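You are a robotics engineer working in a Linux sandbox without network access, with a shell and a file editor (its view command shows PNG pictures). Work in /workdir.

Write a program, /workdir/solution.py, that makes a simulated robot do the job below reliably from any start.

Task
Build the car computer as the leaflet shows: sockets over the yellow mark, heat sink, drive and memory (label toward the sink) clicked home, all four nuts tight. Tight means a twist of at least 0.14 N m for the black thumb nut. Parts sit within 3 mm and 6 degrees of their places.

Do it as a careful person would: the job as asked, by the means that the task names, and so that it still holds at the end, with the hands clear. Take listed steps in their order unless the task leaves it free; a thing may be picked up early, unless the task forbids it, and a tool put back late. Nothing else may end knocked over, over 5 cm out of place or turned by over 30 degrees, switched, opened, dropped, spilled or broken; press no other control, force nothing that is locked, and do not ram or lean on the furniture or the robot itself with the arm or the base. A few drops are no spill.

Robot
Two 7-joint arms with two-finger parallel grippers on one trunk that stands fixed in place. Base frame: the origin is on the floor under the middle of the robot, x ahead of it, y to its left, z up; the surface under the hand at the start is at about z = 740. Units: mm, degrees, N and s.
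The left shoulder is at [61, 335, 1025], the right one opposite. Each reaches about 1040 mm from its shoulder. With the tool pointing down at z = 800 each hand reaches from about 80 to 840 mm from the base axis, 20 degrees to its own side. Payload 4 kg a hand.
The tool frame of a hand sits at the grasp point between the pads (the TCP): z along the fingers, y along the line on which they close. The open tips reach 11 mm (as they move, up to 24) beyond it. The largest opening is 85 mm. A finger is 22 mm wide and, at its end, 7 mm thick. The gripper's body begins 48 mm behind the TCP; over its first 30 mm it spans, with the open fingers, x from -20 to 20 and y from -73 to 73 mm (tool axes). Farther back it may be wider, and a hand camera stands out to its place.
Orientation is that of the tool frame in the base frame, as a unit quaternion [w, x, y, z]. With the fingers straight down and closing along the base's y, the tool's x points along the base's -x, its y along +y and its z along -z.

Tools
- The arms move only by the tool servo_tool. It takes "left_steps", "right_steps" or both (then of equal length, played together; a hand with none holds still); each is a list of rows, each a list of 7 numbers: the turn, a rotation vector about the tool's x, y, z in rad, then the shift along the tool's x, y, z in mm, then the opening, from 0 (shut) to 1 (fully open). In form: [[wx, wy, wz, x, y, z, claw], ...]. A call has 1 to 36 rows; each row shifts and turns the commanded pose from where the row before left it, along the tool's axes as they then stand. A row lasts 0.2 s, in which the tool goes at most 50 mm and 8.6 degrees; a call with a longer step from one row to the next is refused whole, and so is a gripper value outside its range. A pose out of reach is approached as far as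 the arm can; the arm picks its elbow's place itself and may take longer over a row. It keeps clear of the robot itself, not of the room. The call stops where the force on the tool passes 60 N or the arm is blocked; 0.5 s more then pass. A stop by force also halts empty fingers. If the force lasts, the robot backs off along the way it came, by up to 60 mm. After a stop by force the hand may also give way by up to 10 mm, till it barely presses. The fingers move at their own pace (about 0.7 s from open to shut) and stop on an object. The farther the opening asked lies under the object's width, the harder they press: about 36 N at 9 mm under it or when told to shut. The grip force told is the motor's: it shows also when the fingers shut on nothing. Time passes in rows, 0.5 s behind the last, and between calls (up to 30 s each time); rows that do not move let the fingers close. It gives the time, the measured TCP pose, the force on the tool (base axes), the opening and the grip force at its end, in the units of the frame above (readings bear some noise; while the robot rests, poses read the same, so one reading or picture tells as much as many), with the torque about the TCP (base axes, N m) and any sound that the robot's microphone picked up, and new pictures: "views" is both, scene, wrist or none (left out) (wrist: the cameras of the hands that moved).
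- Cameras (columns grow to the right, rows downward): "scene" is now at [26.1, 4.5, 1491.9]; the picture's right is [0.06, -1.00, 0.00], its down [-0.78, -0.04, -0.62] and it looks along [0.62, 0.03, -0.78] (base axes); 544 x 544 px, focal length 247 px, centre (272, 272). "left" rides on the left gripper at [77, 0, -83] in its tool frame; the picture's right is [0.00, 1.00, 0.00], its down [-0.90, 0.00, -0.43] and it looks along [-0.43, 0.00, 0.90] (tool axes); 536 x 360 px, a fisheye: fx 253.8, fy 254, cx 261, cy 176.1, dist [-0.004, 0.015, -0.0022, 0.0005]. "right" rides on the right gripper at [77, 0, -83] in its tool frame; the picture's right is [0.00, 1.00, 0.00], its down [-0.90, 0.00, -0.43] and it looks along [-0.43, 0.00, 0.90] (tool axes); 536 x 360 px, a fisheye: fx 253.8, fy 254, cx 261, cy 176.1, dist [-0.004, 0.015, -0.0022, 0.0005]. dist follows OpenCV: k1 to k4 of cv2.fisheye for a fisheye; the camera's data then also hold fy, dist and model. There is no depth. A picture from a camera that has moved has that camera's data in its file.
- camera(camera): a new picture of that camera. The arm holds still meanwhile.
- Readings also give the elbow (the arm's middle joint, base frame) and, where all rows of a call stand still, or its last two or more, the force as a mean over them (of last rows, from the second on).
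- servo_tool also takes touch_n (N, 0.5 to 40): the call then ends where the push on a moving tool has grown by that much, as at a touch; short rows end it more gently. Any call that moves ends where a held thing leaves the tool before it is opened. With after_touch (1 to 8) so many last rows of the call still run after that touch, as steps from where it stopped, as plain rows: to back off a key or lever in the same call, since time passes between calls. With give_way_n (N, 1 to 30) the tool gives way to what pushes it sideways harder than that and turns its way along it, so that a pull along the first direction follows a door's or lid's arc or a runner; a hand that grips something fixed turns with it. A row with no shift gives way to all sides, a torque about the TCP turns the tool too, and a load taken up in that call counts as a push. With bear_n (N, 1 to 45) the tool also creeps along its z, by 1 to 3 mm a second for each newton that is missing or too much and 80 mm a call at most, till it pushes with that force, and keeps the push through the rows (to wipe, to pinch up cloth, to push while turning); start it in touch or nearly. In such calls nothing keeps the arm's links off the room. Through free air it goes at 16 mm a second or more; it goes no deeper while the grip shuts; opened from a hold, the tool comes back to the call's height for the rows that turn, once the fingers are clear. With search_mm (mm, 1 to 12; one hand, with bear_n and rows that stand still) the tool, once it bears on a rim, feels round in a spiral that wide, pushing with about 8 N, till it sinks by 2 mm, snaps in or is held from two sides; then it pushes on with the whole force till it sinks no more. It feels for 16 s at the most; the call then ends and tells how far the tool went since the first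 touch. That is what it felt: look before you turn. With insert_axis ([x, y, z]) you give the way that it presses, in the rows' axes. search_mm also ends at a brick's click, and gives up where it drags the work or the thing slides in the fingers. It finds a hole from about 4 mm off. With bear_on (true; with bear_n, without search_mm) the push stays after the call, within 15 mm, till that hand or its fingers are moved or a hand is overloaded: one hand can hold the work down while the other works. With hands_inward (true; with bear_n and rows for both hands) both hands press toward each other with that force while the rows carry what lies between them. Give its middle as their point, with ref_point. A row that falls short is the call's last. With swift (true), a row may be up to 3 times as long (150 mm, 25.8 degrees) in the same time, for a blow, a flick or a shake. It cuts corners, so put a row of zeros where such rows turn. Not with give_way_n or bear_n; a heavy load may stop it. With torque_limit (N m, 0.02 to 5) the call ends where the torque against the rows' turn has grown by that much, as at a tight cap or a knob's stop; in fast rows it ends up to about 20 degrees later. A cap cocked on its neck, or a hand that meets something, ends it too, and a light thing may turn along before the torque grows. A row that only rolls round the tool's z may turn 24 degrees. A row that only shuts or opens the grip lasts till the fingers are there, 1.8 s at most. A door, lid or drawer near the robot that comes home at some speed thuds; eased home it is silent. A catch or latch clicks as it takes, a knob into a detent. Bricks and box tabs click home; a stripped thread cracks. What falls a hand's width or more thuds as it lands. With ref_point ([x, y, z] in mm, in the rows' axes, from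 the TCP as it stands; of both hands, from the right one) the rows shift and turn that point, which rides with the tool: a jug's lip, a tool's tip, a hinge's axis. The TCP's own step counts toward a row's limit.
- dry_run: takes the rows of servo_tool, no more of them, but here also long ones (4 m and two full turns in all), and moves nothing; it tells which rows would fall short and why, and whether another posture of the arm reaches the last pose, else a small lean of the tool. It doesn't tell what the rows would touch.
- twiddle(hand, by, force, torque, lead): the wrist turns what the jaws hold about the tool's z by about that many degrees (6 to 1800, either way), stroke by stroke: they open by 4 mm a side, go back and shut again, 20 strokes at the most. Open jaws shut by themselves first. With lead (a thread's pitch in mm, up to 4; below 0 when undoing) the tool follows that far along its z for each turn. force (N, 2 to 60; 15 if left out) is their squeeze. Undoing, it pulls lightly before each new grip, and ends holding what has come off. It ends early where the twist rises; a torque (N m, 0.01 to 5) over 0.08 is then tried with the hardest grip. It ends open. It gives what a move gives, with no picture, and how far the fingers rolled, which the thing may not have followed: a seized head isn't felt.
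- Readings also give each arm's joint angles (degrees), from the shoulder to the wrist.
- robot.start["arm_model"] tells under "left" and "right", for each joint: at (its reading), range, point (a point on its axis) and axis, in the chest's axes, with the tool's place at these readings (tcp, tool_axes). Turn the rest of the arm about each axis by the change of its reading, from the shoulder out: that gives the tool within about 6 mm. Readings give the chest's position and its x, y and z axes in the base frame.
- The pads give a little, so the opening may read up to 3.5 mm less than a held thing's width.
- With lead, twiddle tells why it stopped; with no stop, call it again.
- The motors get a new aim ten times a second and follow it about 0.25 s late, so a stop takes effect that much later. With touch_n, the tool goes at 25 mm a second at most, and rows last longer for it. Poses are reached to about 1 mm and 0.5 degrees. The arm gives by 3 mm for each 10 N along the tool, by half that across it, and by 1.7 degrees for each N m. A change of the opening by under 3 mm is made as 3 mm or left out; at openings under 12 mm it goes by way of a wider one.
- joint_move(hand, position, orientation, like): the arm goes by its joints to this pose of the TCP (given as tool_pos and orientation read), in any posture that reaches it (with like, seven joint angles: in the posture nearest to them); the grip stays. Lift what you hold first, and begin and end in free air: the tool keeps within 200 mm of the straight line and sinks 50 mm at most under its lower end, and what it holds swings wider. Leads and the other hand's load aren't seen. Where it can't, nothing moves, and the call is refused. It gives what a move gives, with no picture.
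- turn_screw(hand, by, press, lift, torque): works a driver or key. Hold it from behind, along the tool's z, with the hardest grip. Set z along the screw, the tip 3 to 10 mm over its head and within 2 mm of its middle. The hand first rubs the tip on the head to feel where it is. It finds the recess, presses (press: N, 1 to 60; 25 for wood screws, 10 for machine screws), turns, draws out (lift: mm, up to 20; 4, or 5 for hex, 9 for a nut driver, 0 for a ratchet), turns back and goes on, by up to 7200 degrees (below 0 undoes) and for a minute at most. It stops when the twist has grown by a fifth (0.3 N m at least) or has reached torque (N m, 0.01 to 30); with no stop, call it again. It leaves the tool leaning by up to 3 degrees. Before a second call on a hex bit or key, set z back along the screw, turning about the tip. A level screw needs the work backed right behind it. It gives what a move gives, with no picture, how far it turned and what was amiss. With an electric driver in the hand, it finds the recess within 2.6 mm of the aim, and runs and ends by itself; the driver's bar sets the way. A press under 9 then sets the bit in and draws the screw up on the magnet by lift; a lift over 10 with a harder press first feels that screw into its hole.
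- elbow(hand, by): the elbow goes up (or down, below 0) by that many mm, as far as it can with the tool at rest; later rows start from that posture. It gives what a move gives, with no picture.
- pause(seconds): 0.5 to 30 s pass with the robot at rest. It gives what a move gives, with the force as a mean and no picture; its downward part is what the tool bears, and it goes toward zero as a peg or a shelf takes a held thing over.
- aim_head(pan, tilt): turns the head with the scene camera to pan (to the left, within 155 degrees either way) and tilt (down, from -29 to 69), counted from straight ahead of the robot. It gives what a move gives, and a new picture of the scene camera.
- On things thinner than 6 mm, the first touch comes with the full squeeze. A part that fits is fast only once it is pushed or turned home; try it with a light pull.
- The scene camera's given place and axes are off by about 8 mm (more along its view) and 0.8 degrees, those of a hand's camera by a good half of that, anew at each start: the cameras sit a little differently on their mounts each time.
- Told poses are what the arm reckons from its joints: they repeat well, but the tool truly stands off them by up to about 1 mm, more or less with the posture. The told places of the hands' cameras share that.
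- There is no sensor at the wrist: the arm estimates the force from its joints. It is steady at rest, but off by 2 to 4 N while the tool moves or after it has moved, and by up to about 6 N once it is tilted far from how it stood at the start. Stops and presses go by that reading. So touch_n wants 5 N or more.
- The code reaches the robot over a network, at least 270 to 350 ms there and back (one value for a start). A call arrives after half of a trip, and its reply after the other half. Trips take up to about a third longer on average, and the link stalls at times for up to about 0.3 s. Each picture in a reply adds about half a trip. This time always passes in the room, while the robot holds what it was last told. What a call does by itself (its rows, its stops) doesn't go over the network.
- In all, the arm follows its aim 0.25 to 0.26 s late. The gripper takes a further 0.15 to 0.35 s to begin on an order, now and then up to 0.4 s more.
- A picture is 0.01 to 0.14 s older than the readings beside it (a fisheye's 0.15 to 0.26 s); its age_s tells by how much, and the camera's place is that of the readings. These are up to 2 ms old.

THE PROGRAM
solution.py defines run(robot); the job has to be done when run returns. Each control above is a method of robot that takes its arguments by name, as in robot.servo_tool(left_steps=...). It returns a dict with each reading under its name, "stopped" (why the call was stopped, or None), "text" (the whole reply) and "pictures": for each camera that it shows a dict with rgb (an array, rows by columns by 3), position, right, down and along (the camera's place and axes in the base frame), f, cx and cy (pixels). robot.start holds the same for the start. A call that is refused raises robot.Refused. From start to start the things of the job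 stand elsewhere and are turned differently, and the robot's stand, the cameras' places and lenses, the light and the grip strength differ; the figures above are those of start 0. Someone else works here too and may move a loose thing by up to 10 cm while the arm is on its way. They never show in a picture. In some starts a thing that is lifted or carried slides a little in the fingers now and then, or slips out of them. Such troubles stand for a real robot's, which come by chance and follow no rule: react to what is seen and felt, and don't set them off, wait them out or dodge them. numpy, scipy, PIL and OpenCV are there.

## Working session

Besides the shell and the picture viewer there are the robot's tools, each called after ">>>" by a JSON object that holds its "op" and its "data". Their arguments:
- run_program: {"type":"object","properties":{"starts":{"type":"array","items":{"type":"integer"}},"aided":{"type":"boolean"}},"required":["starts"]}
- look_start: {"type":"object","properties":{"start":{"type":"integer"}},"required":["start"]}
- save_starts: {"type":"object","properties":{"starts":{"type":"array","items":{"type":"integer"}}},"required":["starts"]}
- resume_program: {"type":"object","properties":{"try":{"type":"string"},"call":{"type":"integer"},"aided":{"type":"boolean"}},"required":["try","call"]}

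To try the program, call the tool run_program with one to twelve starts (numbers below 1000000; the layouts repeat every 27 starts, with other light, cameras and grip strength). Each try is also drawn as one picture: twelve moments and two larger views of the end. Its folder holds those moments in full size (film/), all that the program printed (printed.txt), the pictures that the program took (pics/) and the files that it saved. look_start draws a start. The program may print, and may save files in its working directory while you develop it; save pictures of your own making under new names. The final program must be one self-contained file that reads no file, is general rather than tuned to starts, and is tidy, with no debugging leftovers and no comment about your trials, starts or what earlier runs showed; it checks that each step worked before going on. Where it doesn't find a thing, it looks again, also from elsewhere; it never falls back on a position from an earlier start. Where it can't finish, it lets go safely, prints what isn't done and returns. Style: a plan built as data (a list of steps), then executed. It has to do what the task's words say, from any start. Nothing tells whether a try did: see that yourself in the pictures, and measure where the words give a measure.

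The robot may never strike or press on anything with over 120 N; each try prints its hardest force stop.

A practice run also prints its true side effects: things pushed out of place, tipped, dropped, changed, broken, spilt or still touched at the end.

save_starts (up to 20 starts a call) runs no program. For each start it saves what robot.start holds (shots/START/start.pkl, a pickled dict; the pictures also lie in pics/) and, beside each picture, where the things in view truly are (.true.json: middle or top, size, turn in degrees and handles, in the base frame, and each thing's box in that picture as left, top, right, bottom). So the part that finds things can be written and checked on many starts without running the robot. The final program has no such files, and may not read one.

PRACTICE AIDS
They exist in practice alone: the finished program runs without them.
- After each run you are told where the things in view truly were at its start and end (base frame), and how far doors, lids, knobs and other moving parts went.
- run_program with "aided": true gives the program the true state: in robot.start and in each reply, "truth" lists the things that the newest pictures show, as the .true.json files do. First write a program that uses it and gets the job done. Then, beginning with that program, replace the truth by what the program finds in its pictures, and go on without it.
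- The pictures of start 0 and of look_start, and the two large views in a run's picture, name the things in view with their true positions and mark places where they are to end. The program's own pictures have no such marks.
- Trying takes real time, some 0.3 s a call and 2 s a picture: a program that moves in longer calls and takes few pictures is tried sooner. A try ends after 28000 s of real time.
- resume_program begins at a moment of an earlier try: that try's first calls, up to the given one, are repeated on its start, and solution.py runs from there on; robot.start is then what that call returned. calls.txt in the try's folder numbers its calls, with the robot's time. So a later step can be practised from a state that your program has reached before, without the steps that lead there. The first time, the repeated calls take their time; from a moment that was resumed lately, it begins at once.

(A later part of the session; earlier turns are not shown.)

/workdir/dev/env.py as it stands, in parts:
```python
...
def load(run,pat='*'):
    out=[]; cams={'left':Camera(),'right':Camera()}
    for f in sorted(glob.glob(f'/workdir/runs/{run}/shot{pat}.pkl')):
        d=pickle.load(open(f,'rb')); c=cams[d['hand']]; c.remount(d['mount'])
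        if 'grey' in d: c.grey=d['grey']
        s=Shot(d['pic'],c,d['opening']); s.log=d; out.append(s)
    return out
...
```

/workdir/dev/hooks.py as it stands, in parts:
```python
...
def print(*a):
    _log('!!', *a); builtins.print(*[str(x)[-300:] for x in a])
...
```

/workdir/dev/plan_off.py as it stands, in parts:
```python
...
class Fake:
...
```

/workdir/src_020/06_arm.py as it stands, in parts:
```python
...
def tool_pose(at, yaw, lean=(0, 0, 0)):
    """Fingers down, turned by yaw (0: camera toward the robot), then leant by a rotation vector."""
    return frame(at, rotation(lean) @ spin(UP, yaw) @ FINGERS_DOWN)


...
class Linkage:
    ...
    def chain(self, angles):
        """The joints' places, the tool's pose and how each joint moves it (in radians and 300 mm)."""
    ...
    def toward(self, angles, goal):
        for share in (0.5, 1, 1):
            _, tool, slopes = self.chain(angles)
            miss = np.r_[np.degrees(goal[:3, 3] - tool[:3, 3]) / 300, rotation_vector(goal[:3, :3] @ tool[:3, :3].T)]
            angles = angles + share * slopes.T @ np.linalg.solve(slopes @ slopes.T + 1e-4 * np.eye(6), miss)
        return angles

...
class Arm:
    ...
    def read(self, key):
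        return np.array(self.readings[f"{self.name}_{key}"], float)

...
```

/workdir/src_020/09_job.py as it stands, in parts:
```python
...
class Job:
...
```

```bash
cd /workdir; cat dev/env.py dev/kin_off.py dev/hooks.py dev/mk.sh dev/sum.sh dev/sub.py; python3 - <<'E'
import pickle
for n in range(27):
    s=pickle.load(open(f'shots/{n}/start.pkl','rb'))
    print(n, [round(a) for a in s['left_joint angles']], [round(a) for a in s['right_joint angles']], [round(a) for a in s['left_tool_pos']],[round(a) for a in s['right_tool_pos']])
s=pickle.load(open(f'shots/0/start.pkl','rb'))
print(s['arm_model']['right']['range'], s['arm_model']['left']['range'])
E
```

```text
import glob,pickle,sys,os
_ns=globals()
for _f in sorted(glob.glob('/workdir/src/*.py')):
    exec(compile(open(_f).read(),_f,'exec'),_ns)
def draw(shot,items,scale=3,crop=None,reach=1.5,flip=False):
    im=cv2.resize(np.clip(shot.image,0,255).astype(np.uint8)[:,:,::-1],None,fx=scale,fy=scale,interpolation=cv2.INTER_CUBIC)
    allp=[]
    for solids,pose in items:
        eye=shot.pose[:3,3]
        pts=np.concatenate([p[0] for s in solids if s.tint for p in s.outline(apply(inverse(pose),eye))])
        w=apply(pose,pts); k=~hidden(solids,pose,eye,w,-.15); w=w[k]; vis=shot.sees(w)
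        for p,v in zip(shot.project(w),vis):
            q=(p+.5)*scale-.5; allp.append(q)
            if abs(q).max()<1e4: cv2.circle(im,(int(round(q[0]*16)),int(round(q[1]*16))),14,(0,255,255) if v else (255,0,255),-1,cv2.LINE_AA,4)
    if crop:
        allp=np.array(allp); c=(allp.min(0)+allp.max(0))/2
        im=cv2.getRectSubPix(im,(crop[0],crop[1]),(float(c[0]),float(c[1])))
    return im
def grid(ims,n):
    ims=list(ims)
    while len(ims)%n: ims.append(np.zeros_like(ims[0]))
    return np.vstack([np.hstack(ims[i:i+n]) for i in range(0,len(ims),n)])
def load(run,pat='*'):
    out=[]; cams={'left':Camera(),'right':Camera()}
    for f in sorted(glob.glob(f'/workdir/runs/{run}/shot{pat}.pkl')):
        d=pickle.load(open(f,'rb')); c=cams[d['hand']]; c.remount(d['mount'])
        if 'grey' in d: c.grey=d['grey']
        s=Shot(d['pic'],c,d['opening']); s.log=d; out.append(s)
    return out
def show(s,scale=3,crop=(400,400),raw=False):
    items=[(globals()[n],p) for n,p in s.log['items']]
    if not items: return cv2.resize(np.clip(s.image,0,255).astype(np.uint8)[:,88:448,::-1],crop,interpolation=cv2.INTER_CUBIC)
    return draw(s,items,scale,crop)
def loadcal(r):
    M=pickle.load(open('/workdir/dev/mounts.pkl','rb'))[r]; S=load(r)
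    for h in ('left','right'):
        C=[s for s in S if s.log['hand']==h and s.log['tag']=='survey']; C[0].camera.remount(M[h]); C[0].camera.balance(C)
    return S,pickle.load(open(f'/workdir/runs/{r}/truth.pkl','rb')),M
RUNS=[os.path.basename(d) for d in sorted(glob.glob('/workdir/runs/01[12]_start*'))]
def crop(s,p,sc=3,sz=(300,300)):
    q=s.project(np.array([p],float))[0]
    im=cv2.resize(np.clip(s.image,0,255).astype(np.uint8)[:,:,::-1],None,fx=sc,fy=sc,interpolation=cv2.INTER_CUBIC)
    return cv2.getRectSubPix(im,sz,(float(q[0]*sc),float(q[1]*sc)))
np.set_printoptions(suppress=True,linewidth=200)
import time
NAMES={'work board':'grey work board','base plate':'computer base plate','main board':'main board','top plate':'top plate with fan','heat sink':'blue heat sink','memory card':'blue memory card','flash drive':'red flash drive','spacer':'brass spacer','thumb nut':'black thumb nut'}
def versus(th,T):
    c=apply(th.pose,(corners_of(th.kind.solids).min(0)+corners_of(th.kind.solids).max(0))/2); tt=[t for t in T if t['name']==NAMES[th.kind.name]]
    t=min(tt,key=lambda t:np.linalg.norm(t['centre'][:2]-c[:2])) if tt else None
    if t is None or np.linalg.norm(t['centre'][:2]-c[:2])>15: return f"{th.match:.2f}({c[0]:.0f},{c[1]:.0f})"
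    d=c-t['centre']; o=f"{th.match:.2f}[{d[0]:.0f},{d[1]:.0f},{d[2]:.0f}"
    if t['tilt'] or tilt_of(th.pose)>2: o+=f" T{tilt_of(th.pose):.0f}/{t['tilt']}"
    per={'heat sink':90,'top plate':180,'flash drive':180}.get(th.kind.name,360)
    if th.kind.name not in('spacer','thumb nut'):
        e=(heading(th.pose[:3,0])-t['yaw']-90+per/2)%per-per/2
        if abs(e)>1.5: o+=f" y{e:.0f}"
    return o+']'
KN={k.name:k for k in (WORK,*KINDS)}
def shots(run,ns,cams=None):
    out=[]; cams=cams or {'left':Camera(),'right':Camera()}
    for n in ns:
        d=pickle.load(open(f'/workdir/runs/{run}/shot{n:03d}.pkl','rb')); c=cams[d['hand']]; c.remount(d['mount']); c.grey=d['grey']
        pic=dict(d['pic']); pic['rgb']=cv2.imdecode(pic['rgb'],1)
        s=Shot(pic,c,d['opening']); s.log=d; s.number=n; out.append(s)
    return out
def bench_of(s):
    B=Bench(); B.cloth=s.log['cloth']
    for k,p,f,m in s.log['things']:
        t=Thing(KN[k],p,m); t.fitted=f; B.things.append(t)
    return B
def raw(s,sc=1): return cv2.resize(np.clip(s.image,0,255).astype(np.uint8)[:,:,::-1],None,fx=sc,fy=sc,interpolation=cv2.INTER_CUBIC)
"""Runs the whole plan on a kinematic stand-in: reports elbow-wall room and joint-limit margins."""
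exec(open('/workdir/dev/plan_off.py').read().split("if __name__")[0])
class Kin:
    class Refused(Exception): pass
    def __init__(s,n):
        s.start=pickle.load(open(f'/workdir/shots/{n}/start.pkl','rb'))
        s.L={h:Linkage(s.start['arm_model'][h],s.start['chest position']) for h in('left','right')}
        s.q={h:np.array(s.start[h+'_joint angles'],float) for h in s.L}
        s.cmd={h:s.L[h].chain(s.q[h])[1] for h in s.L}; s.w={h:85. for h in s.L}; s.want=None
        s.start=dict(s.start); s.start.update(s.reply()); s.minroom=999; s.minlim=999; s.rows=0; s.swings=0; s.ev=[]; s.tag=''; s.lowel=9999; s.worst=''
    def reply(s,stopped=None,text=''):
        r=dict(stopped=stopped,text=text)
        for h in s.L:
            P,T,_=s.L[h].chain(s.q[h]); x,y,z,w=Rotation.from_matrix(T[:3,:3]).as_quat()
            r.update({h+'_tool_pos':T[:3,3].tolist(),h+'_orientation':[w,x,y,z],h+'_joint angles':s.q[h].tolist(),h+'_grip_width':s.w[h],h+'_ft_force':[0,0,0],h+'_elbow':P[3].tolist()})
        return r
    def check(s,h):
        P=s.L[h].chain(s.q[h])[0]; room=s.walls.clearance(P[3])-ELBOW_RADIUS
        if room<s.minroom: s.minroom=room; s.worst=s.tag
        s.lowel=min(s.lowel,P[3][2]); s.j6=min(getattr(s,'j6',99),s.q[h][5])
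        lim=(s.L[h].limits-abs(s.q[h]))
        if lim.min()<1 and (not s.ev or s.ev[-1]!=(s.tag,h[0],int(lim.argmin())+1)): s.ev.append((s.tag,h[0],int(lim.argmin())+1))
        s.minlim=min(s.minlim,lim.min())
    def servo_tool(s,left_steps=None,right_steps=None,**o):
        h='left' if left_steps else 'right'
        for r in left_steps or right_steps:
            assert np.linalg.norm(r[3:6])<=50 and np.degrees(np.linalg.norm(r[:3]))<=8.6,r
            s.cmd[h]=s.cmd[h]@frame(r[3:6],rotation(np.degrees(r[:3]))); s.rows+=1
            s.q[h]=s.L[h].toward(s.q[h],s.cmd[h]); s.check(h); s.w[h]=max(r[6]*85,s.want or 0) if r[6]==0 else r[6]*85
        return s.reply(text='heard: snap' if 'bear_n' in o else '')
    def joint_move(s,hand,like,**k):
        s.q[hand]=np.array(like); s.check(hand); s.swings+=1; s.cmd[hand]=s.L[hand].chain(s.q[hand])[1]; return s.reply()
    def twiddle(s,hand,**k):
        s.q[hand]=s.q[hand].copy(); s.q[hand][6]=s.rng.choice([172,-172,100,20]); s.cmd[hand]=s.L[hand].chain(s.q[hand])[1]; s.w[hand]=30
        return s.reply('torque','fingers rolled: 10')
def trial(n,verbose=False):
    truth=scene(n).bench; r=Kin(n); r.walls=truth.walls(); r.rng=np.random.default_rng(n); job=Job(r); out=[]
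    Arm.look=lambda a: 'shot'; Camera.balance=lambda *a: None
    Job.measure=lambda *a,**k: True; Job.check_hold=lambda *a: None
    Bench.height_in=lambda *a: 0.
    def stock(b,*a,**k): b.things=truth.things
    Bench.take_stock=stock
    Bench.refresh=lambda b,shots,c,rad,kind: b.loose(kind)
    missed=[]; v=job.view
    def view(arm,*a):
        try: return v(arm,*a)
        except Blocked as e: missed.append(r.tag[:7]+':'+str(e)[4:5]+str(e)[-5:]); raise
    job.view=view
    p=job.pick
    def pick(way): r.want=way.grasp.width; p(way)
    job.pick=pick
    globals()['calibrate']=lambda things,shots: ([things[0][1]],1.)
    def press(a,force,**o):
        a.clicked=True
    Arm.press=press
    Job.set_on=lambda j,way,seat: (j.enter(way,seat,2),setattr(way.arm,'load',None),way.arm.grip(31))
    for st in PLAN:
        r.tag=st.name
        for job.attempt in range(3):
            try: 
                if job.attempt: job.sits=lambda *a: False
                job.attempt=0; st.action(job,st); break
            except Trouble as e: out.append(f'{st.name}: {e}'); job.recover()
        job.__dict__.pop('sits',None)
    print(n,f'room {r.minroom:.0f} ({r.worst}) lim {r.minlim:.0f} j6 {r.j6:.0f} elbow {r.lowel:.0f} rows {r.rows} swings {r.swings}',r.ev[:4],'missed',missed,out,flush=True)
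if __name__=='__main__':
    for n in map(int,sys.argv[1:]) if sys.argv[1:] else range(27): trial(n)


# ======== development hooks (not part of the program) ========
import pickle, time, traceback, json
np.set_printoptions(suppress=True, linewidth=200, precision=1)
_D = dict(n=0, shot=0, job=None, truth={}, events=[])
_NAMES={'work board':'grey work board','base plate':'computer base plate','main board':'main board','top plate':'top plate with fan','heat sink':'blue heat sink','memory card':'blue memory card','flash drive':'red flash drive','spacer':'brass spacer','thumb nut':'black thumb nut'}
def _t():
    return _D['job'].arms[0].readings.get('t', 0) if _D['job'] else 0
import builtins
_file = open('log.txt', 'w')
def _log(*a):
    builtins.print(f"[{_D['n']}|{_t():.0f}]", *a, flush=True, file=_file)
def print(*a):
    _log('!!', *a); builtins.print(*[str(x)[-300:] for x in a])
def _p(pose):
    return f"({pose[0,3]:.1f},{pose[1,3]:.1f},{pose[2,3]:.1f} y{heading(pose[:3,0]):.1f} t{tilt_of(pose):.1f})"
def _vs(th):
    T = _D['truth'].get(_NAMES[th.kind.name])
    if not T: return ''
    cs = corners_of(th.kind.solids); c = apply(th.pose, (cs.min(0)+cs.max(0))/2)
    t = min(T, key=lambda t: np.linalg.norm(t['centre'][:2]-c[:2])); d = c-t['centre']
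    return f" vs[{d[0]:.0f},{d[1]:.0f},{d[2]:.0f} y{t['yaw']} T{t['tilt']}]"
def _th(th):
    return f"{th.kind.name}{_p(th.pose)} m{th.match:.2f}{_vs(th)}"
def _wrap(owner, name, after=None, before=None):
    old = getattr(owner, name) if not isinstance(owner, dict) else owner[name]
    def new(*a, **k):
        c = time.process_time()
        if before: before(*a, **k)
        r = old(*a, **k)
        if after: after(r, time.process_time()-c, *a, **k)
        return r
    if isinstance(owner, dict): owner[name] = new
    else: setattr(owner, name, new)
def _init(r, c, job, robot):
    _D['job'] = job; _truth(robot.start)
def _truth(reply):
    if reply.get('truth'):
        by = {}
        for t in reply['truth']:
            if 'centre' in t: by.setdefault(t['name'], []).append(t)
        _D['truth'].update(by)
_wrap(Job, '__init__', _init)
def _call(r, c, arm, control, **k):
    _D['n'] += 1; _truth(r)
    if control == 'camera':
        pic = dict(r['pictures'][arm.name]); _D['pic'] = pic
        return
    opts = {a: b for a, b in k.items() if a not in ('views', 'hand', 'insert_axis', 'like', 'position', 'orientation') and not a.endswith('_steps')}
    heard = [l for l in r['text'].splitlines() if l.startswith(('heard', 'fingers rolled', 'sank', 'search'))]
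    rows = len(k.get(arm.name+'_steps', ()))
    st = (r['stopped'] or '').replace('the force on the tool changed by as much as was asked', 'TOUCH')[:110]
    lean = angle_between(-UP, arm.pose[:3, 2])
    if opts or st or heard or arm.load or arm.read('elbow')[2] < 1150 or arm.lowest(arm.pose) < ROOF-1 or _D.get('all'):
        _log(f"  {arm.name[0]} {control[:5]} {rows}", *(f"{a}={b}" for a, b in opts.items()), arm.pose[:3, 3], f"j{arm.read('joint angles')[4:].round()} l{lean:.0f} e{arm.read('elbow')[2]:.0f} F", arm.read('ft_force'), f"w{arm.opening:.1f}", st, *heard)
    if 'search_mm' in k or (st and 'TOUCH' not in st and control != 'twiddle'): _log('     TEXT', arm.read('joint angles'), [l for l in r['text'].splitlines() if not l.startswith(('left_', 'right_', 'chest', 'head', 't:', 'stopped'))])
_wrap(Arm, 'call', _call)
def _look(shot, c, arm):
    pic = _D['pic']; shot.number = _D['shot']; _D['shot'] += 1
    pic['rgb'] = cv2.imencode('.png', np.asarray(pic['rgb'], np.uint8))[1]
    B = _D['job'].bench
    pickle.dump(dict(pic=pic, hand=arm.name, mount=arm.camera.mount, grey=arm.camera.grey, opening=arm.opening, call=_D['n'], t=_t(), truth=_D['truth'],
                     things=[(t.kind.name, t.pose, t.fitted, t.match) for t in B.things], cloth=B.cloth, load=arm.load and arm.load.kind.name, held=arm.held), open(f"shot{shot.number:03d}.pkl", 'wb'))
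_wrap(Arm, 'look', _look)
def _nums(shots): return ','.join(str(getattr(s, 'number', '?')) for s in shots)
_last = {}
_wrap(globals(), 'fit', lambda r, c, *a, **k: _last.update(fit=r))
def _measure(r, c, job, thing, shots, *a, **k):
    old = _last['old']; pose, share = _last['fit']
    _log(f" measure #{_nums(shots)} {thing.kind.name} {r} share {share:.2f} moved", pose[:3, 3]-old[:3, 3], f"{gap(old, pose)[1]:.1f}deg ->", _p(pose), _vs(thing))
_wrap(Job, 'measure', _measure, lambda job, thing, *a, **k: _last.update(old=thing.pose.copy()))
def _hold(r, c, job, way, shot):
    d = inverse(_last['held']) @ way.arm.held; e = way.grasp.pose @ way.arm.held
    _log(f" hold #{shot.number} share {_last['fit'][1]:.2f} change", d[:3, 3], rotation_vector(d[:3, :3]), 'total', e[:3, 3], rotation_vector(e[:3, :3]), _vs(way.thing))
_wrap(Job, 'check_hold', _hold, lambda job, way, shot: _last.update(held=way.arm.held.copy()))
def _stock(r, c, bench, shots, *a, **k):
    _log(f"stock #{shots[0].number}-{shots[-1].number} cpu {c:.0f} cloth {len(bench.cloth)}")
    for t in bench.things: _log('      ', _th(t))
_wrap(Bench, 'take_stock', _stock)
_wrap(Bench, 'refresh', lambda r, c, b, shots, *a: _log(f" refresh #{_nums(shots)} cpu {c:.1f}", *map(_th, r), '| loose', {k.name[:2]: len(b.loose(k)) for k in (SINK, SPACER, NUT)}))
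_wrap(Bench, 'find_again', lambda r, c, b, shots: _log(f" find_again #{_nums(shots)}", r, _th(b.the(BASE))))
_wrap(globals(), 'calibrate', lambda r, c, things, shots: _log(f"calibrate #{_nums(shots)} share {r[1]:.2f} cpu {c:.0f}", np.array2string(shots[0].camera.mount, precision=2), _p(r[0][0])))
def _way(way):
    ln = [angle_between(-UP, (p@way.grasp.pose)[:3, 2]) for p in (way.start, way.goal)]
    return f"{way.arm.name} {way.thing.kind.name} cost {way.cost:.0f} {_p(way.start)} -> {_p(way.goal)} lean {ln[0]:.0f},{ln[1]:.0f} grasp {way.grasp.pose[:3,3]}"
_route = Planner.route
def _forced(planner, thing, seat):
    if _D.get('force') is not None and thing.kind in planner.bench.upset and thing.kind not in _D['force'] and tilt_of(thing.pose) > 45:
        _D['force'].add(thing.kind); _log(' forced drag')
        return planner.way_out(thing, planner.bench.free_spots(thing, 20, 70, 15)), False
    return _route(planner, thing, seat)
Planner.route = _forced
_wrap(Planner, 'route', lambda r, c, *a: _log(f" route way={bool(r[0])} final={r[1]} cpu {c:.1f}"))
_wrap(Planner, 'way_out', lambda r, c, p, th, sp: _log(f" WAYOUT cpu {c:.1f}", r and (_way(r), r.grasp.width, r.grasp.cost)))
_wrap(Job, 'pick', None, lambda job, way: _log(' PICK', _way(way)))
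_wrap(Job, 'bring', lambda r, c, job, way, step: _log(' home', r[:3, 3]))
_wrap(Bench, 'height_in', lambda r, c, b, kind, seat, shots: _log(f" height_in #{_nums(shots)} {kind.name} {r if r is None else round(r, 1)} share {_last['fit'][1]:.2f}", _vs(Thing(kind, b.place(seat)))))
_wrap(Arm, 'swing_elbow', lambda r, c, arm, path: _log(f" swing {arm.name} cpu {c:.1f}", _last['ja'], '->', arm.read('joint angles')), lambda arm, path: _last.update(ja=arm.read('joint angles')))
_wrap(Job, 'recover', None, lambda job: _log(' recover'))
_wrap(globals(), 'carry_out', lambda r, c, job, step: _log(f"=== {step.name} {'done' if r else 'FAILED'} cpu {c:.0f}"), lambda job, step: _log('=== begin', step.name))
_glide = Arm.glide
_D['drops'] = {}
_rng = np.random.default_rng(0)
def _dropping(arm, path):
    todo = arm.load and _D['drops'].get(arm.load.kind.name)
    if not todo or len(path) < 8 or arm.lowest(path[len(path)//2]) < ROOF - 25 or _D.get('once') is arm.load:
        return _glide(arm, path)
    share, tilt = todo.pop(0)
    if share is None:
        _D['once'] = arm.load
        return _glide(arm, path)
    high = [k for k, p in enumerate(path) if arm.lowest(p) > ROOF - 25]
    k = high[int(share * (len(high) - 1))]
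    _glide(arm, path[:k + 1])
    if tilt:
        over = frame(arm.aim[:3, 3], spin(spin(UP, _rng.uniform(0, 360))[:, 0], tilt) @ arm.aim[:3, :3])
        arm.move(arm.within_reach(raised(over, 10)), speed=20)
    thing, arm.load = arm.load, None
    arm.grip(arm.opening + 8); arm.grip(0)
    _log(' DROPPED', thing.kind.name, thing.middle)
    thing.lose()
    raise Trouble('dropped on purpose')
Arm.glide = _dropping
_run = run
def _dog(*a):
    raise RuntimeError('watchdog')
def run(robot):
    import signal
    try:
        signal.signal(signal.SIGVTALRM, _dog); signal.setitimer(signal.ITIMER_VIRTUAL, 900)
        signal.signal(signal.SIGALRM, _dog); signal.setitimer(signal.ITIMER_REAL, 7000)
    except Exception as e:
        print('no watchdog', e)
    try:
        n = min(_STARTS, key=lambda n: math.dist(_STARTS[n], [*robot.start['left_tool_pos'], *robot.start['right_tool_pos']])) if '_STARTS' in globals() else None
        if '_DROPS' in globals() and n in _DROPS:
            _D['drops'], last = _DROPS[n]; _log('start', n, _DROPS[n])
            del PLAN[[s.name for s in PLAN].index(last) + 1:]
            if n in globals().get('_FORCE_DRAG', ()):
                _D['force'] = set()
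        _run(robot)
    except Exception:
        print(traceback.format_exc())
    import resource
    _log('END cpu', round(time.process_time()), 'MB', resource.getrusage(0).ru_maxrss//1024)
#!/bin/bash
# usage: mk.sh experiment.py
cat /workdir/src/*.py $1 > /workdir/solution.py; python3 -m py_compile /workdir/solution.py; date
#!/bin/bash
# summary of a run's logs
for d in /workdir/runs/$1*; do echo "## $(basename $d)"; grep -E '!!|FAILED|END|find_again| False |elbow|left the tool|blocked|force on' $d/log.txt | cut -c1-${2:-170}; done
def sub(f,a,b):
    import glob
    p=glob.glob('/workdir/src/'+f+'*')[0] if not f.startswith('/') else f
    s=open(p).read(); assert s.count(a)==1,(f,s.count(a),a); open(p,'w').write(s.replace(a,b))
def between(f,a,b,new):
    import glob
    p=glob.glob('/workdir/src/'+f+'*')[0]; s=open(p).read(); i=s.index(a); j=s.index(b,i+1) if b else len(s); open(p,'w').write(s[:i]+new+s[j:])
0 [7, 19, -30, 77, 10, 87, 143] [-31, 22, -72, 88, 21, 85, 138] [443, 125, 1097] [413, -202, 1085]
1 [14, 20, -22, 77, 7, 85, 144] [29, 26, 52, 90, -21, 74, -154] [446, 112, 1087] [506, -370, 1005]
2 [-36, 27, -85, 88, 27, 90, 132] [-30, 29, -66, 81, 27, 86, 145] [409, 212, 1094] [483, -250, 1070]
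3 [-2, 33, -42, 74, 22, 81, 141] [-33, 23, -61, 81, 20, 87, 153] [524, 146, 1025] [469, -276, 1090]
4 [35, 28, -4, 79, 2, 73, 142] [-44, 38, -86, 91, 38, 87, 137] [459, 31, 994] [459, -291, 1039]
5 [8, 21, -31, 84, 11, 78, 141] [-24, 31, -58, 90, 27, 74, 142] [444, 118, 1044] [490, -237, 991]
6 [4, 33, -34, 74, 18, 78, 142] [-28, 32, -68, 79, 29, 88, 142] [529, 125, 1007] [489, -237, 1071]
7 [-12, 30, -49, 77, 23, 83, 144] [-26, 28, -57, 88, 24, 77, 146] [510, 188, 1046] [483, -250, 1019]
8 [-3, 19, -21, 82, 7, 81, 162] [-16, 15, -48, 87, 11, 83, 148] [487, 242, 1064] [418, -191, 1085]
9 [-4, 29, -38, 75, 18, 82, 146] [-35, 20, -74, 88, 19, 86, 140] [516, 171, 1043] [408, -212, 1094]
10 [5, 32, -30, 77, 16, 75, 145] [-25, 31, -58, 90, 27, 74, 143] [526, 138, 996] [488, -239, 998]
11 [-6, 26, -37, 77, 16, 82, 150] [-29, 30, -67, 81, 27, 87, 144] [509, 192, 1051] [484, -248, 1068]
12 [-4, 20, -42, 86, 13, 80, 141] [-30, 29, -66, 81, 26, 86, 145] [435, 149, 1057] [483, -250, 1069]
13 [-12, 27, -40, 87, 18, 72, 149] [-30, 25, -55, 91, 21, 75, 152] [498, 216, 998] [472, -271, 1023]
14 [-8, 30, -43, 81, 21, 77, 145] [-26, 31, -58, 91, 27, 74, 144] [511, 185, 1012] [484, -246, 993]
15 [-6, 31, -40, 82, 21, 74, 144] [-30, 26, -62, 81, 23, 86, 149] [514, 176, 992] [478, -260, 1075]
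16 [-3, 23, -27, 78, 10, 82, 156] [-14, 29, -49, 79, 22, 82, 145] [502, 209, 1059] [504, -202, 1044]
17 [-9, 13, -37, 89, 8, 81, 151] [-31, 25, -57, 89, 21, 78, 151] [417, 194, 1076] [471, -272, 1033]
18 [-11, 29, -42, 86, 20, 72, 147] [-26, 32, -65, 84, 29, 82, 141] [503, 204, 992] [491, -232, 1036]
19 [-3, 31, -40, 77, 20, 79, 144] [-16, 28, -51, 78, 22, 84, 146] [519, 161, 1020] [500, -212, 1056]
20 [16, 22, -22, 77, 8, 83, 142] [-17, 28, -52, 77, 22, 85, 146] [450, 96, 1071] [501, -212, 1061]
21 [7, 21, -32, 82, 12, 79, 141] [-28, 26, -60, 83, 23, 84, 149] [444, 118, 1052] [480, -256, 1064]
22 [3, 30, -28, 81, 14, 73, 148] [34, 31, 60, 90, -27, 76, -151] [519, 161, 990] [516, -356, 993]
23 [10, 36, -30, 69, 17, 80, 141] [-40, 37, -83, 90, 37, 86, 136] [536, 93, 1006] [466, -279, 1035]
24 [-8, 13, -37, 86, 8, 83, 151] [-29, 24, -58, 81, 21, 86, 152] [419, 190, 1089] [476, -264, 1083]
25 [40, 18, -5, 83, 2, 79, 135] [25, 22, 51, 93, -17, 74, -151] [375, 28, 1054] [474, -411, 1014]
26 [-1, 29, -34, 76, 16, 80, 148] [-27, 31, -61, 89, 27, 76, 143] [517, 168, 1036] [485, -244, 1009]
[[-175.0, 175.0], [-126.0, 126.0], [-175.0, 175.0], [2.0, 145.0], [-175.0, 175.0], [-117.0, 117.0], [-175.0, 175.0]] [[-175.0, 175.0], [-126.0, 126.0], [-175.0, 175.0], [2.0, 145.0], [-175.0, 175.0], [-117.0, 117.0], [-175.0, 175.0]]
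```

```bash
cd /workdir; head -60 runs/021_start52/log.txt | cut -c1-260; for d in runs/021_start*; do echo $d; head -3 $d/log.txt | cut -c1-260; done
```

```text
[0|0] === begin finding the parts
[2|3]  swing right cpu 0.1 [121.1 -38.2  77.2  90.6  37.5  97.3 138.4] -> [119.3 -19.1 101.4  90.6  18.7  85.8 161.3]
[4|7]  swing right cpu 0.1 [122.6 -14.9 112.3  93.9  14.   80.6 128.9] -> [129.2 -11.8 123.4  93.7  10.   79.8 133.9]
[33|51]  swing right cpu 0.0 [162.8 -50.  139.5  62.9  33.5  69.3 -17.9] -> [162.8 -50.  139.5  62.9  33.5  69.3 -17.9]
[34|54]  swing right cpu 0.0 [175.2 -69.3  96.2  51.1  73.6  90.9 -27.6] -> [175.2 -69.3  96.2  51.1  73.6  90.9 -27.6]
[37|56]  swing right cpu 0.0 [175.4 -70.2  94.1  50.9  75.6  92.  -27.9] -> [175.4 -70.2  94.1  50.9  75.6  92.  -27.9]
[42|64]  swing right cpu 0.0 [166.3 -64.9  88.5  86.6  71.1  87.8 -48. ] -> [170.9 -45.9 118.8  86.3  45.9  66.  -33.3]
[45|67] stock #0-11 cpu 5 cloth 0
[45|67]        work board(661.6,-64.8,752.0 y-4.0 t0.0) m0.43 vs[4,13,-1 y-90.0 T0]
[45|67]        base plate(605.0,-77.2,756.8 y-109.4 t1.5) m0.94 vs[-1,6,-1 y161.0 T0]
[45|67]  swing right cpu 0.1 [164.  -33.6 109.5 112.3  42.7  54.4 -39.3] -> [164.  -33.6 109.5 112.3  42.7  54.4 -39.3]
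[46|75]  swing right cpu 0.1 [168.1 -44.2 107.6 104.5  55.   64.3  -9.2] -> [168.1 -44.2 107.6 104.5  55.   64.3  -9.2]
[47|77]  swing right cpu 0.0 [171.9 -52.5 106.9  96.2  63.9  72.3  25.5] -> [171.9 -52.5 106.9  96.2  63.9  72.3  25.5]
[48|79]  swing right cpu 0.0 [175.3 -61.1 103.9  86.5  73.4  81.5  63. ] -> [175.3 -61.1 103.9  86.5  73.4  81.5  63. ]
[51|82]  swing right cpu 0.0 [175.2 -68.8  94.5  84.5  82.7  90.8  69.9] -> [175.2 -68.8  94.5  84.5  82.7  90.8  69.9]
[52|84]  swing right cpu 0.0 [175.5 -69.6  93.9  82.7  82.7  92.3  66.3] -> [175.5 -69.6  93.9  82.7  82.7  92.3  66.3]
[52|84]  swing right cpu 0.0 [175.5 -69.6  93.9  82.7  82.7  92.3  66.3] -> [175.5 -69.6  93.9  82.7  82.7  92.3  66.3]
[53|86]  swing right cpu 0.0 [175.1 -71.9  90.5  79.8  83.5  95.4  65.2] -> [175.1 -71.9  90.5  79.8  83.5  95.4  65.2]
[53|86]  swing right cpu 0.0 [175.1 -71.9  90.5  79.8  83.5  95.4  65.2] -> [175.1 -71.9  90.5  79.8  83.5  95.4  65.2]
[54|88]   r servo 5 [ 571.7 -104.8  864. ] j[91. 82. 34.] l20 e1155 F [-0.7  0.1  0.1] w85.2 
[55|90]   r joint 0 [ 571.4 -105.1  863.9] j[82. 65. 35.] l20 e1240 F [-1.4 -0.8  0.4] w85.2 
[55|90]  swing right cpu 0.0 [161.4 -72.9  87.  103.   91.3  82.   33.6] -> [161.9 -60.1 101.8 103.   81.7  65.1  35.2]
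[56|92]   r joint 0 [ 571.3 -104.5  864.3] j[72. 52. 39.] l20 e1298 F [-0.9 -0.1 -1.5] w85.2 
[56|92]  swing right cpu 0.2 [161.9 -60.1 101.8 103.   81.7  65.1  35.2] -> [165.4 -50.3 115.5 103.   72.4  52.   39. ]
[56|92]  swing right cpu 0.2 [165.4 -50.3 115.5 103.   72.4  52.   39. ] -> [165.4 -50.3 115.5 103.   72.4  52.   39. ]
[57|95]   r servo 5 [ 574.3 -114.6  865.1] j[78. 48. 71.] l24 e1279 F [ 0.8 -2.2 -1.3] w85.2 
[57|95]  swing right cpu 0.1 [156.9 -53.7 109.  107.4  77.9  47.9  70.6] -> [156.9 -53.7 109.  107.4  77.9  47.9  70.6]
[58|98]   r joint 0 [ 574.2 -114.6  865. ] j[68. 37. 77.] l24 e1321 F [-0.5 -1.2 -1. ] w85.2 
[58|98]  swing right cpu 0.2 [156.9 -53.7 109.  107.4  77.9  47.9  70.6] -> [160.9 -46.1 120.9 107.2  68.4  37.2  76.6]
[58|98] !! finding the parts: the right camera cannot see the base plate from enough sides
[58|98]  recover
[59|100]   r servo 1 [ 574.1 -114.7  864.8] j[68. 37. 77.] l24 e1320 F [-0.4 -1.2 -1. ] w85.2 
[90|145]  swing right cpu 0.0 [162.1 -49.6 141.2  62.8  29.7  68.4  -2.8] -> [155.6 -56.  120.7  63.   47.3  74.9 -12.2]
[91|148]  swing right cpu 0.0 [175.4 -70.9  92.7  49.7  75.6  92.4 -14. ] -> [175.4 -70.9  92.7  49.7  75.6  92.4 -14. ]
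[94|151]  swing right cpu 0.0 [175.4 -71.7  90.5  49.8  77.8  93.4 -14.8] -> [175.4 -71.7  90.5  49.8  77.8  93.4 -14.8]
[99|158]  swing right cpu 0.0 [165.  -67.8  84.6  86.5  72.7  89.7 -35.6] -> [168.1 -47.9 115.   86.5  47.3  66.6 -20.8]
[102|161] stock #13-24 cpu 6 cloth 0
[102|161]        work board(646.8,-78.6,752.0 y-6.6 t0.0) m0.38 vs[-11,-1,-1 y-90.0 T0]
[102|161]        base plate(606.5,-77.5,743.9 y-109.4 t0.5) m0.88 vs[-1,6,-14 y161.0 T0]
[103|170]  swing right cpu 0.1 [161.2 -36.4 105.9 111.6  43.8  56.2 -27.8] -> [166.  -29.2 118.1 111.4  33.3  50.2 -17.2]
[104|172]  swing right cpu 0.1 [168.7 -39.  115.5 105.2  47.6  56.5   9.8] -> [168.7 -39.  115.5 105.2  47.6  56.5   9.8]
[105|174]  swing right cpu 0.1 [171.2 -48.  113.3  98.1  58.7  63.8  41.5] -> [171.2 -48.  113.3  98.1  58.7  63.8  41.5]
[106|176]  swing right cpu 0.0 [174.4 -55.3 112.5  90.6  67.9  69.7  76.3] -> [174.4 -55.3 112.5  90.6  67.9  69.7  76.3]
[109|179]  swing right cpu 0.0 [175.1 -59.  110.5  87.2  72.2  73.   90.2] -> [175.1 -59.  110.5  87.2  72.2  73.   90.2]
[110|181]  swing right cpu 0.0 [175.1 -70.9  94.5  80.7  82.2  90.9  72.2] -> [175.1 -70.9  94.5  80.7  82.2  90.9  72.2]
[110|181]  swing right cpu 0.0 [175.1 -70.9  94.5  80.7  82.2  90.9  72.2] -> [175.1 -70.9  94.5  80.7  82.2  90.9  72.2]
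[112|186]  swing right cpu 0.1 [169.3 -71.2  90.4  88.3  84.1  86.7  98.2] -> [170.6 -60.7 105.4  88.3  72.5  73.1 101.4]
[112|186]  swing right cpu 0.1 [170.6 -60.7 105.4  88.3  72.5  73.1 101.4] -> [170.6 -60.7 105.4  88.3  72.5  73.1 101.4]
[113|188]  swing right cpu 0.0 [172.  -59.3 109.6  86.   68.2  72.   68.5] -> [172.  -59.3 109.6  86.   68.2  72.   68.5]
[113|188]  swing right cpu 0.1 [172.  -59.3 109.6  86.   68.2  72.   68.5] -> [172.  -59.3 109.6  86.   68.2  72.   68.5]
[114|191]  swing right cpu 0.2 [167.3 -61.5 103.3  89.4  71.3  71.5 101.6] -> [167.3 -61.5 103.3  89.4  71.3  71.5 101.6]
[114|191]  swing right cpu 0.1 [167.3 -61.5 103.3  89.4  71.3  71.5 101.6] -> [167.3 -61.5 103.3  89.4  71.3  71.5 101.6]
[115|194]  swing right cpu 0.1 [171.  -60.6 108.2  82.9  65.   73.4  72.1] -> [171.  -60.6 108.2  82.9  65.   73.4  72.1]
[115|194]  swing right cpu 0.1 [171.  -60.6 108.2  82.9  65.   73.4  72.1] -> [171.  -60.6 108.2  82.9  65.   73.4  72.1]
[116|196]  swing right cpu 0.1 [173.1 -59.1 113.6  78.1  57.6  72.8  42.5] -> [173.1 -59.1 113.6  78.1  57.6  72.8  42.5]
[116|196] !! finding the parts: the right camera cannot see the base plate from enough sides
[116|196]  recover
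[116|196]  swing right cpu 0.0 [173.1 -59.1 113.6  78.1  57.6  72.8  42.5] -> [173.1 -59.1 113.6  78.1  57.6  72.8  42.5]
[117|199]  swing right cpu 0.0 [175.4 -70.1  90.2  53.9  77.9  94.4  58. ] -> [175.4 -70.1  90.2  53.9  77.9  94.4  58. ]
[117|199]  swing right cpu 0.0 [175.4 -70.1  90.2  53.9  77.9  94.4  58. ] -> [175.4 -70.1  90.2  53.9  77.9  94.4  58. ]
runs/021_start31
[0|0] === begin finding the parts
[38|57] stock #0-11 cpu 5 cloth 0
[38|57]        work board(670.8,-84.6,752.0 y-0.9 t0.0) m1.04 vs[3,-1,-1 y-91.0 T0]
runs/021_start35
[0|0] === begin finding the parts
[38|53] stock #0-11 cpu 5 cloth 3
[38|53]        work board(612.8,27.7,752.0 y0.6 t0.0) m0.92 vs[5,6,-1 y-90.0 T0]
runs/021_start36
[0|0] === begin finding the parts
[38|53] stock #0-11 cpu 5 cloth 0
[38|53]        work board(610.6,23.6,752.0 y0.4 t0.0) m0.79 vs[3,2,-1 y-90.0 T0]
runs/021_start37
[0|0] === begin finding the parts
[38|52] stock #0-11 cpu 5 cloth 3
[38|52]        work board(711.6,23.2,752.0 y0.2 t0.0) m0.71 vs[4,1,-1 y-90.0 T0]
runs/021_start40
[0|0] === begin finding the parts
[1|2]  swing right cpu 0.1 [-29.1  30.3 -67.5  80.7  27.9  87.1 143.1] -> [-20.2  23.3 -47.9  81.   17.5  83.3 152.5]
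[39|55] stock #0-11 cpu 5 cloth 3
runs/021_start44
[0|0] === begin finding the parts
[1|2]  swing right cpu 0.1 [-31.   25.4 -56.8  91.6  21.8  74.9 151. ] -> [-19.5  19.9 -37.3  92.   12.5  72.4 160.1]
[39|55] stock #0-11 cpu 5 cloth 0
runs/021_start46
[0|0] === begin finding the parts
[38|54] stock #0-11 cpu 5 cloth 0
[38|54]        work board(610.2,21.5,752.0 y0.1 t0.0) m0.73 vs[2,-0,-1 y-90.0 T0]
runs/021_start49
[0|0] === begin finding the parts
[2|4]  swing right cpu 0.2 [-35.1  34.7 -78.7  82.7  33.7  89.6 138.4] -> [-19.   20.5 -40.9  82.9  13.1  81.9 157.8]
[40|58] stock #0-11 cpu 5 cloth 0
runs/021_start52
[0|0] === begin finding the parts
[2|3]  swing right cpu 0.1 [121.1 -38.2  77.2  90.6  37.5  97.3 138.4] -> [119.3 -19.1 101.4  90.6  18.7  85.8 161.3]
[4|7]  swing right cpu 0.1 [122.6 -14.9 112.3  93.9  14.   80.6 128.9] -> [129.2 -11.8 123.4  93.7  10.   79.8 133.9]
runs/021_start53
[0|0] === begin finding the parts
[1|2]  swing right cpu 0.2 [-26.6  32.1 -66.8  81.5  29.4  85.2 140.8] -> [-18.   25.1 -47.2  81.8  18.3  81.  150.6]
[39|54] stock #0-11 cpu 5 cloth 1
```

>>> {"op": "save_starts", "data": {"starts": [52,79,106,133,160,187,76,103,130,157,55,82,109,136,58,85,112,77,104,131]}}

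```text
shots/52: start.pkl, pics/000_scene.true.json, pics/000_right.true.json, pics/000_left.true.json
shots/79: start.pkl, pics/000_scene.true.json, pics/000_right.true.json, pics/000_left.true.json
shots/106: start.pkl, pics/000_scene.true.json, pics/000_right.true.json, pics/000_left.true.json
shots/133: start.pkl, pics/000_scene.true.json, pics/000_right.true.json, pics/000_left.true.json
shots/160: start.pkl, pics/000_scene.true.json, pics/000_right.true.json, pics/000_left.true.json
shots/187: start.pkl, pics/000_scene.true.json, pics/000_right.true.json, pics/000_left.true.json
shots/76: start.pkl, pics/000_scene.true.json, pics/000_right.true.json, pics/000_left.true.json
shots/103: start.pkl, pics/000_scene.true.json, pics/000_right.true.json, pics/000_left.true.json
shots/130: start.pkl, pics/000_scene.true.json, pics/000_right.true.json, pics/000_left.true.json
shots/157: start.pkl, pics/000_scene.true.json, pics/000_right.true.json, pics/000_left.true.json
shots/55: start.pkl, pics/000_scene.true.json, pics/000_right.true.json, pics/000_left.true.json
shots/82: start.pkl, pics/000_scene.true.json, pics/000_right.true.json, pics/000_left.true.json
shots/109: start.pkl, pics/000_scene.true.json, pics/000_right.true.json, pics/000_left.true.json
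shots/136: start.pkl, pics/000_scene.true.json, pics/000_right.true.json, pics/000_left.true.json
shots/58: start.pkl, pics/000_scene.true.json, pics/000_right.true.json, pics/000_left.true.json
shots/85: start.pkl, pics/000_scene.true.json, pics/000_right.true.json, pics/000_left.true.json
shots/112: start.pkl, pics/000_scene.true.json, pics/000_right.true.json, pics/000_left.true.json
shots/77: start.pkl, pics/000_scene.true.json, pics/000_right.true.json, pics/000_left.true.json
shots/104: start.pkl, pics/000_scene.true.json, pics/000_right.true.json, pics/000_left.true.json
shots/131: start.pkl, pics/000_scene.true.json, pics/000_right.true.json, pics/000_left.true.json
```

```bash
cd /workdir; python3 - <<'E'
import pickle
for n in [25,52, 79, 106, 133, 160, 187,22, 76, 103, 130, 157, 1,55, 82, 109, 136, 4,58, 85, 112,23, 77, 104, 131]:
    s=pickle.load(open(f'shots/{n}/start.pkl','rb'))
    print(n, n%27,[round(a) for a in s['left_joint angles']], [round(a) for a in s['right_joint angles']], [round(a) for a in s['left_tool_pos']],[round(a) for a in s['right_tool_pos']], [round(a) for a in s['right_elbow']])
E
cat dev/plan_off.py | head -60
```

```text
25 25 [40, 18, -5, 83, 2, 79, 135] [25, 22, 51, 93, -17, 74, -151] [375, 28, 1054] [474, -411, 1014] [208, -270, 1414]
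52 25 [16, 22, -22, 80, 8, 80, 142] [121, -38, 77, 91, 38, 97, 138] [449, 99, 1051] [430, -332, 1094] [201, -543, 1359]
79 25 [18, 28, -25, 82, 12, 72, 135] [111, -33, 79, 95, 32, 92, 147] [456, 58, 992] [410, -357, 1084] [151, -534, 1381]
106 25 [20, 24, -19, 79, 7, 79, 141] [32, 27, 68, 86, -25, 84, -144] [453, 78, 1042] [489, -411, 1051] [232, -232, 1396]
133 25 [37, 16, -7, 85, 2, 79, 136] [27, 18, 57, 84, -15, 86, -150] [373, 45, 1061] [458, -428, 1089] [184, -276, 1423]
160 25 [13, 36, -31, 62, 18, 86, 140] [29, 28, 62, 78, -24, 88, -149] [538, 77, 1039] [512, -398, 1073] [239, -241, 1396]
187 25 [2, 33, -38, 72, 20, 82, 142] [20, 26, 53, 89, -21, 75, -145] [527, 132, 1029] [491, -443, 1010] [239, -272, 1401]
22 22 [3, 30, -28, 81, 14, 73, 148] [34, 31, 60, 90, -27, 76, -151] [519, 161, 990] [516, -356, 993] [247, -212, 1383]
76 22 [9, 20, -31, 75, 10, 87, 142] [42, 22, 65, 84, -20, 86, -157] [446, 114, 1097] [480, -342, 1080] [187, -228, 1413]
103 22 [12, 36, -29, 69, 17, 79, 140] [-50, 30, -86, 85, 30, 92, 146] [537, 82, 996] [442, -317, 1096] [184, -497, 1391]
130 22 [-5, 32, -42, 80, 21, 76, 143] [-42, 36, -83, 89, 36, 87, 138] [518, 166, 1000] [463, -284, 1046] [235, -500, 1368]
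157 22 [-2, 33, -39, 79, 21, 75, 142] [-38, 33, -65, 83, 30, 82, 153] [522, 152, 992] [508, -330, 1034] [231, -476, 1381]
1 1 [14, 20, -22, 77, 7, 85, 144] [29, 26, 52, 90, -21, 74, -154] [446, 112, 1087] [506, -370, 1005] [230, -245, 1400]
55 1 [21, 24, -20, 73, 8, 84, 140] [-48, 32, -85, 86, 31, 91, 144] [455, 66, 1072] [447, -308, 1086] [196, -496, 1387]
82 1 [20, 24, -19, 78, 8, 80, 141] [114, -33, 81, 95, 32, 91, 146] [453, 78, 1048] [417, -348, 1081] [160, -530, 1382]
109 1 [25, 37, -15, 50, 9, 94, 144] [-52, 38, -93, 94, 38, 89, 138] [542, 37, 1071] [437, -322, 1047] [208, -538, 1359]
136 1 [22, 37, -21, 48, 12, 96, 143] [16, 31, 51, 84, -24, 77, -143] [540, 49, 1089] [521, -457, 1000] [273, -278, 1384]
4 4 [35, 28, -4, 79, 2, 73, 142] [-44, 38, -86, 91, 38, 87, 137] [459, 31, 994] [459, -291, 1039] [234, -511, 1363]
58 4 [-8, 26, 34, 82, -15, 76, -138] [30, 27, 52, 88, -21, 76, -156] [474, 562, 1014] [513, -361, 1010] [232, -241, 1398]
85 4 [20, 36, -21, 55, 12, 91, 143] [-47, 34, -87, 88, 34, 89, 141] [540, 58, 1064] [450, -305, 1067] [210, -508, 1376]
112 4 [-8, 25, 35, 79, -14, 81, -138] [-48, 34, -87, 88, 34, 90, 142] [474, 564, 1044] [448, -308, 1070] [206, -509, 1377]
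23 23 [10, 36, -30, 69, 17, 80, 141] [-40, 37, -83, 90, 37, 86, 136] [536, 93, 1006] [466, -279, 1035] [243, -501, 1363]
77 23 [20, 24, -20, 75, 8, 82, 140] [30, 26, 53, 87, -21, 77, -155] [454, 71, 1060] [511, -363, 1016] [230, -241, 1399]
104 23 [38, 17, -6, 88, 2, 75, 136] [36, 19, 62, 86, -17, 86, -154] [374, 40, 1037] [464, -386, 1086] [180, -254, 1421]
131 23 [-1, 32, -38, 78, 20, 76, 143] [120, -38, 78, 94, 38, 95, 138] [522, 152, 1001] [427, -336, 1078] [195, -548, 1358]
exec(open('/workdir/dev/env.py').read())
import json
class Fake:
    class Refused(Exception): pass
def scene(n):
    r=Fake(); r.start=pickle.load(open(f'/workdir/shots/{n}/start.pkl','rb')); job=Job(r); B=job.bench
    T={}
    for f in glob.glob(f'/workdir/shots/{n}/pics/*.true.json'):
        for t in json.load(open(f))['things']: T[(t['name'],tuple(t.get('centre',())))]=t
    for t in T.values():
        K=[k for k in KN.values() if NAMES[k.name]==t['name']]
        if not K: continue
        K=K[0]; z=t["foot_top_z"][0]; c=t['centre']; tl=t['tilt']; R=spin(UP,t['yaw']+90)
        if tl in(90,180): R=R@spin((0,1,0),tl); z=740 if z<746 else 752
        elif tl:
            w=[u for u in T.values() if u['name']=='main board'][0]['centre']; wx,wy=w[0]-64,w[1]-200
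            out=(-1,0,0) if abs(c[0]-(wx-140))<abs(abs(c[1]-wy)-300) else (0,np.sign(c[1]-wy),0)
            R=spin(np.cross(UP,out),tl)@R; z=740
        if K is WORK: continue
        th=Thing(K,K.resting(R,np.array([c[0],c[1],z])),1.2); B.things.append(th)
    b=B.the(BOARD).pose; B.things.append(Thing(WORK,b@frame((-64,-200,752-b[2,3]))))
    for a in job.arms: a.walls=B.walls()
    return job
if __name__=='__main__':
  for n in map(int,sys.argv[1:]) if sys.argv[1:] else range(27):
    job=scene(n); B=job.bench; P=job.planner; t0=time.time(); base=B.the(BASE); o=[f"{n}: base {base.middle[:2].round()} y{heading(base.pose[:3,0]):.0f} lack {P.shortfall(base.pose[None])[0]:.0f}"]
    way=next(filter(None,(P.best_way(base,base.pose,BASE.grasps,[s]) for s in itertools.islice(P.sites(),25))),None)
    if way:
        way.arm.held=inverse(way.grasp.pose); path=P.low_path(way); o.append(f"-> {way.goal[:3,3].round()} {way.arm.name[0]}{way.cost:.0f} h{(path[1]@way.arm.held)[2,3]-way.goal[2,3]:.0f} lack {P.shortfall(way.goal[None])[0]:.0f}"); base.pose=way.goal
    base.fitted=True
    for st in PLAN[2:]:
        seat=B.place(st.seat); s=st.name[:2]+':'
        try:
          for i in range(5):
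            arm,th=job.choose(st); way,fin=P.route(th,st.seat)
            if not way: raise Trouble()
            th.pose=way.goal
            ln=[angle_between(-UP,(p@way.grasp.pose)[:3,2]) for p in (way.start,way.goal)]
            s+=f"{way.arm.name[0].upper()}{way.cost:.0f}"+(f"({ln[0]:.0f},{ln[1]:.0f})" if max(ln)>3 else '')
            if fin: th.pose=seat; th.fitted=True; break
            s+='>'
        except Trouble as e: s+='FAIL'; th.pose=seat; th.fitted=True
        o.append(s)
    print(*o,f'{time.time()-t0:.0f}s',flush=True)
```

```bash
cd /workdir; cat > /tmp/t1.py <<'E'
exec(open('/workdir/dev/plan_off.py').read().split("if __name__")[0])
for n in (52,79,82,131,0,58):
    r=Fake(); r.start=pickle.load(open(f'/workdir/shots/{n}/start.pkl','rb')); job=Job(r)
    for arm in job.arms:
        q0=arm.read('joint angles'); L=arm.linkage
        goal=tool_pose((430,360*arm.side,1000),180)
        q=np.array([0,20,0,90,0,70,0.])
        for _ in range(5): q=L.toward(q,goal)
        dev=[];el=[];low=[]
        a,b=L.chain(q0)[1][:3,3],goal[:3,3]
        for s in np.linspace(0,1,21):
            P,T,_=L.chain(q0+s*(q-q0)); p=T[:3,3]; t=np.clip((p-a)@(b-a)/((b-a)@(b-a)),0,1)
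            dev.append(np.linalg.norm(p-a-t*(b-a))); el.append(P[3]); low.append(p)
        el=np.array(el); low=np.array(low)
        print(n,arm.name,q0.round(),q.round(),'dev',round(max(dev)),'elbow',el.min(0).round(),el.max(0).round(),'tool',low.min(0).round(),low.max(0).round())
E
python3 /tmp/t1.py
```

```text
52 left [ 16.  22. -22.  80.   8.  80. 142.] [ -4.  11.   1. 102.  -0.  66.   5.] dev 23 elbow [ 143.  293. 1417.] [ 209.  341. 1437.] tool [ 430.   98. 1000.] [ 463.  360. 1051.]
52 right [121. -38.  77.  91.  38.  97. 138.] [ -4.  11.   1. 102.  -0.  66.   5.] dev 86 elbow [  17. -544. 1359.] [ 201. -327. 1446.] tool [ 388. -360. 1000.] [ 431. -328. 1169.]
79 left [ 18.  28. -25.  82.  12.  72. 135.] [ -4.  11.   1. 102.  -0.  66.   5.] dev 29 elbow [ 143.  273. 1397.] [ 249.  341. 1437.] tool [430.  58. 991.] [ 473.  360. 1000.]
79 right [111. -33.  79.  95.  32.  92. 147.] [ -4.  11.   1. 102.  -0.  66.   5.] dev 65 elbow [  20. -534. 1381.] [ 151. -327. 1446.] tool [ 387. -361. 1000.] [ 430. -340. 1145.]
82 left [ 20.  24. -19.  78.   8.  80. 141.] [ -4.  11.   1. 102.  -0.  66.   5.] dev 27 elbow [ 143.  278. 1412.] [ 218.  341. 1437.] tool [ 430.   77. 1000.] [ 470.  360. 1048.]
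82 right [114. -33.  81.  95.  32.  91. 146.] [ -4.  11.   1. 102.  -0.  66.   5.] dev 69 elbow [  23. -530. 1381.] [ 160. -327. 1446.] tool [ 392. -360. 1000.] [ 430. -338. 1145.]
131 left [ -1.  32. -38.  78.  20.  76. 143.] [ -4.  11.   1. 102.  -0.  66.   5.] dev 14 elbow [ 143.  341. 1382.] [ 281.  343. 1437.] tool [430. 152. 995.] [ 521.  360. 1001.]
131 right [120. -38.  78.  94.  38.  95. 138.] [ -4.  11.   1. 102.  -0.  66.   5.] dev 89 elbow [  15. -548. 1358.] [ 195. -328. 1445.] tool [ 387. -360. 1000.] [ 430. -332. 1158.]
0 left [  7.  19. -30.  77.  10.  87. 143.] [ -4.  11.   1. 102.  -0.  66.   5.] dev 21 elbow [ 143.  319. 1423.] [ 196.  341. 1437.] tool [ 430.  126. 1000.] [ 458.  360. 1096.]
0 right [-31.  22. -72.  88.  21.  85. 138.] [ -4.  11.   1. 102.  -0.  66.   5.] dev 24 elbow [ 143. -415. 1418.] [ 184. -341. 1437.] tool [ 414. -360. 1000.] [ 430. -201. 1085.]
58 left [  -8.   26.   34.   82.  -15.   76. -138.] [ -4.  11.   1. 102.  -0.  66.   5.] dev 13 elbow [ 143.  341. 1401.] [ 245.  361. 1437.] tool [ 430.  360. 1000.] [ 475.  562. 1014.]
58 right [  30.   27.   52.   88.  -21.   76. -156.] [ -4.  11.   1. 102.  -0.  66.   5.] dev 12 elbow [ 143. -341. 1399.] [ 232. -241. 1437.] tool [ 430. -364.  993.] [ 513. -360. 1011.]
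```

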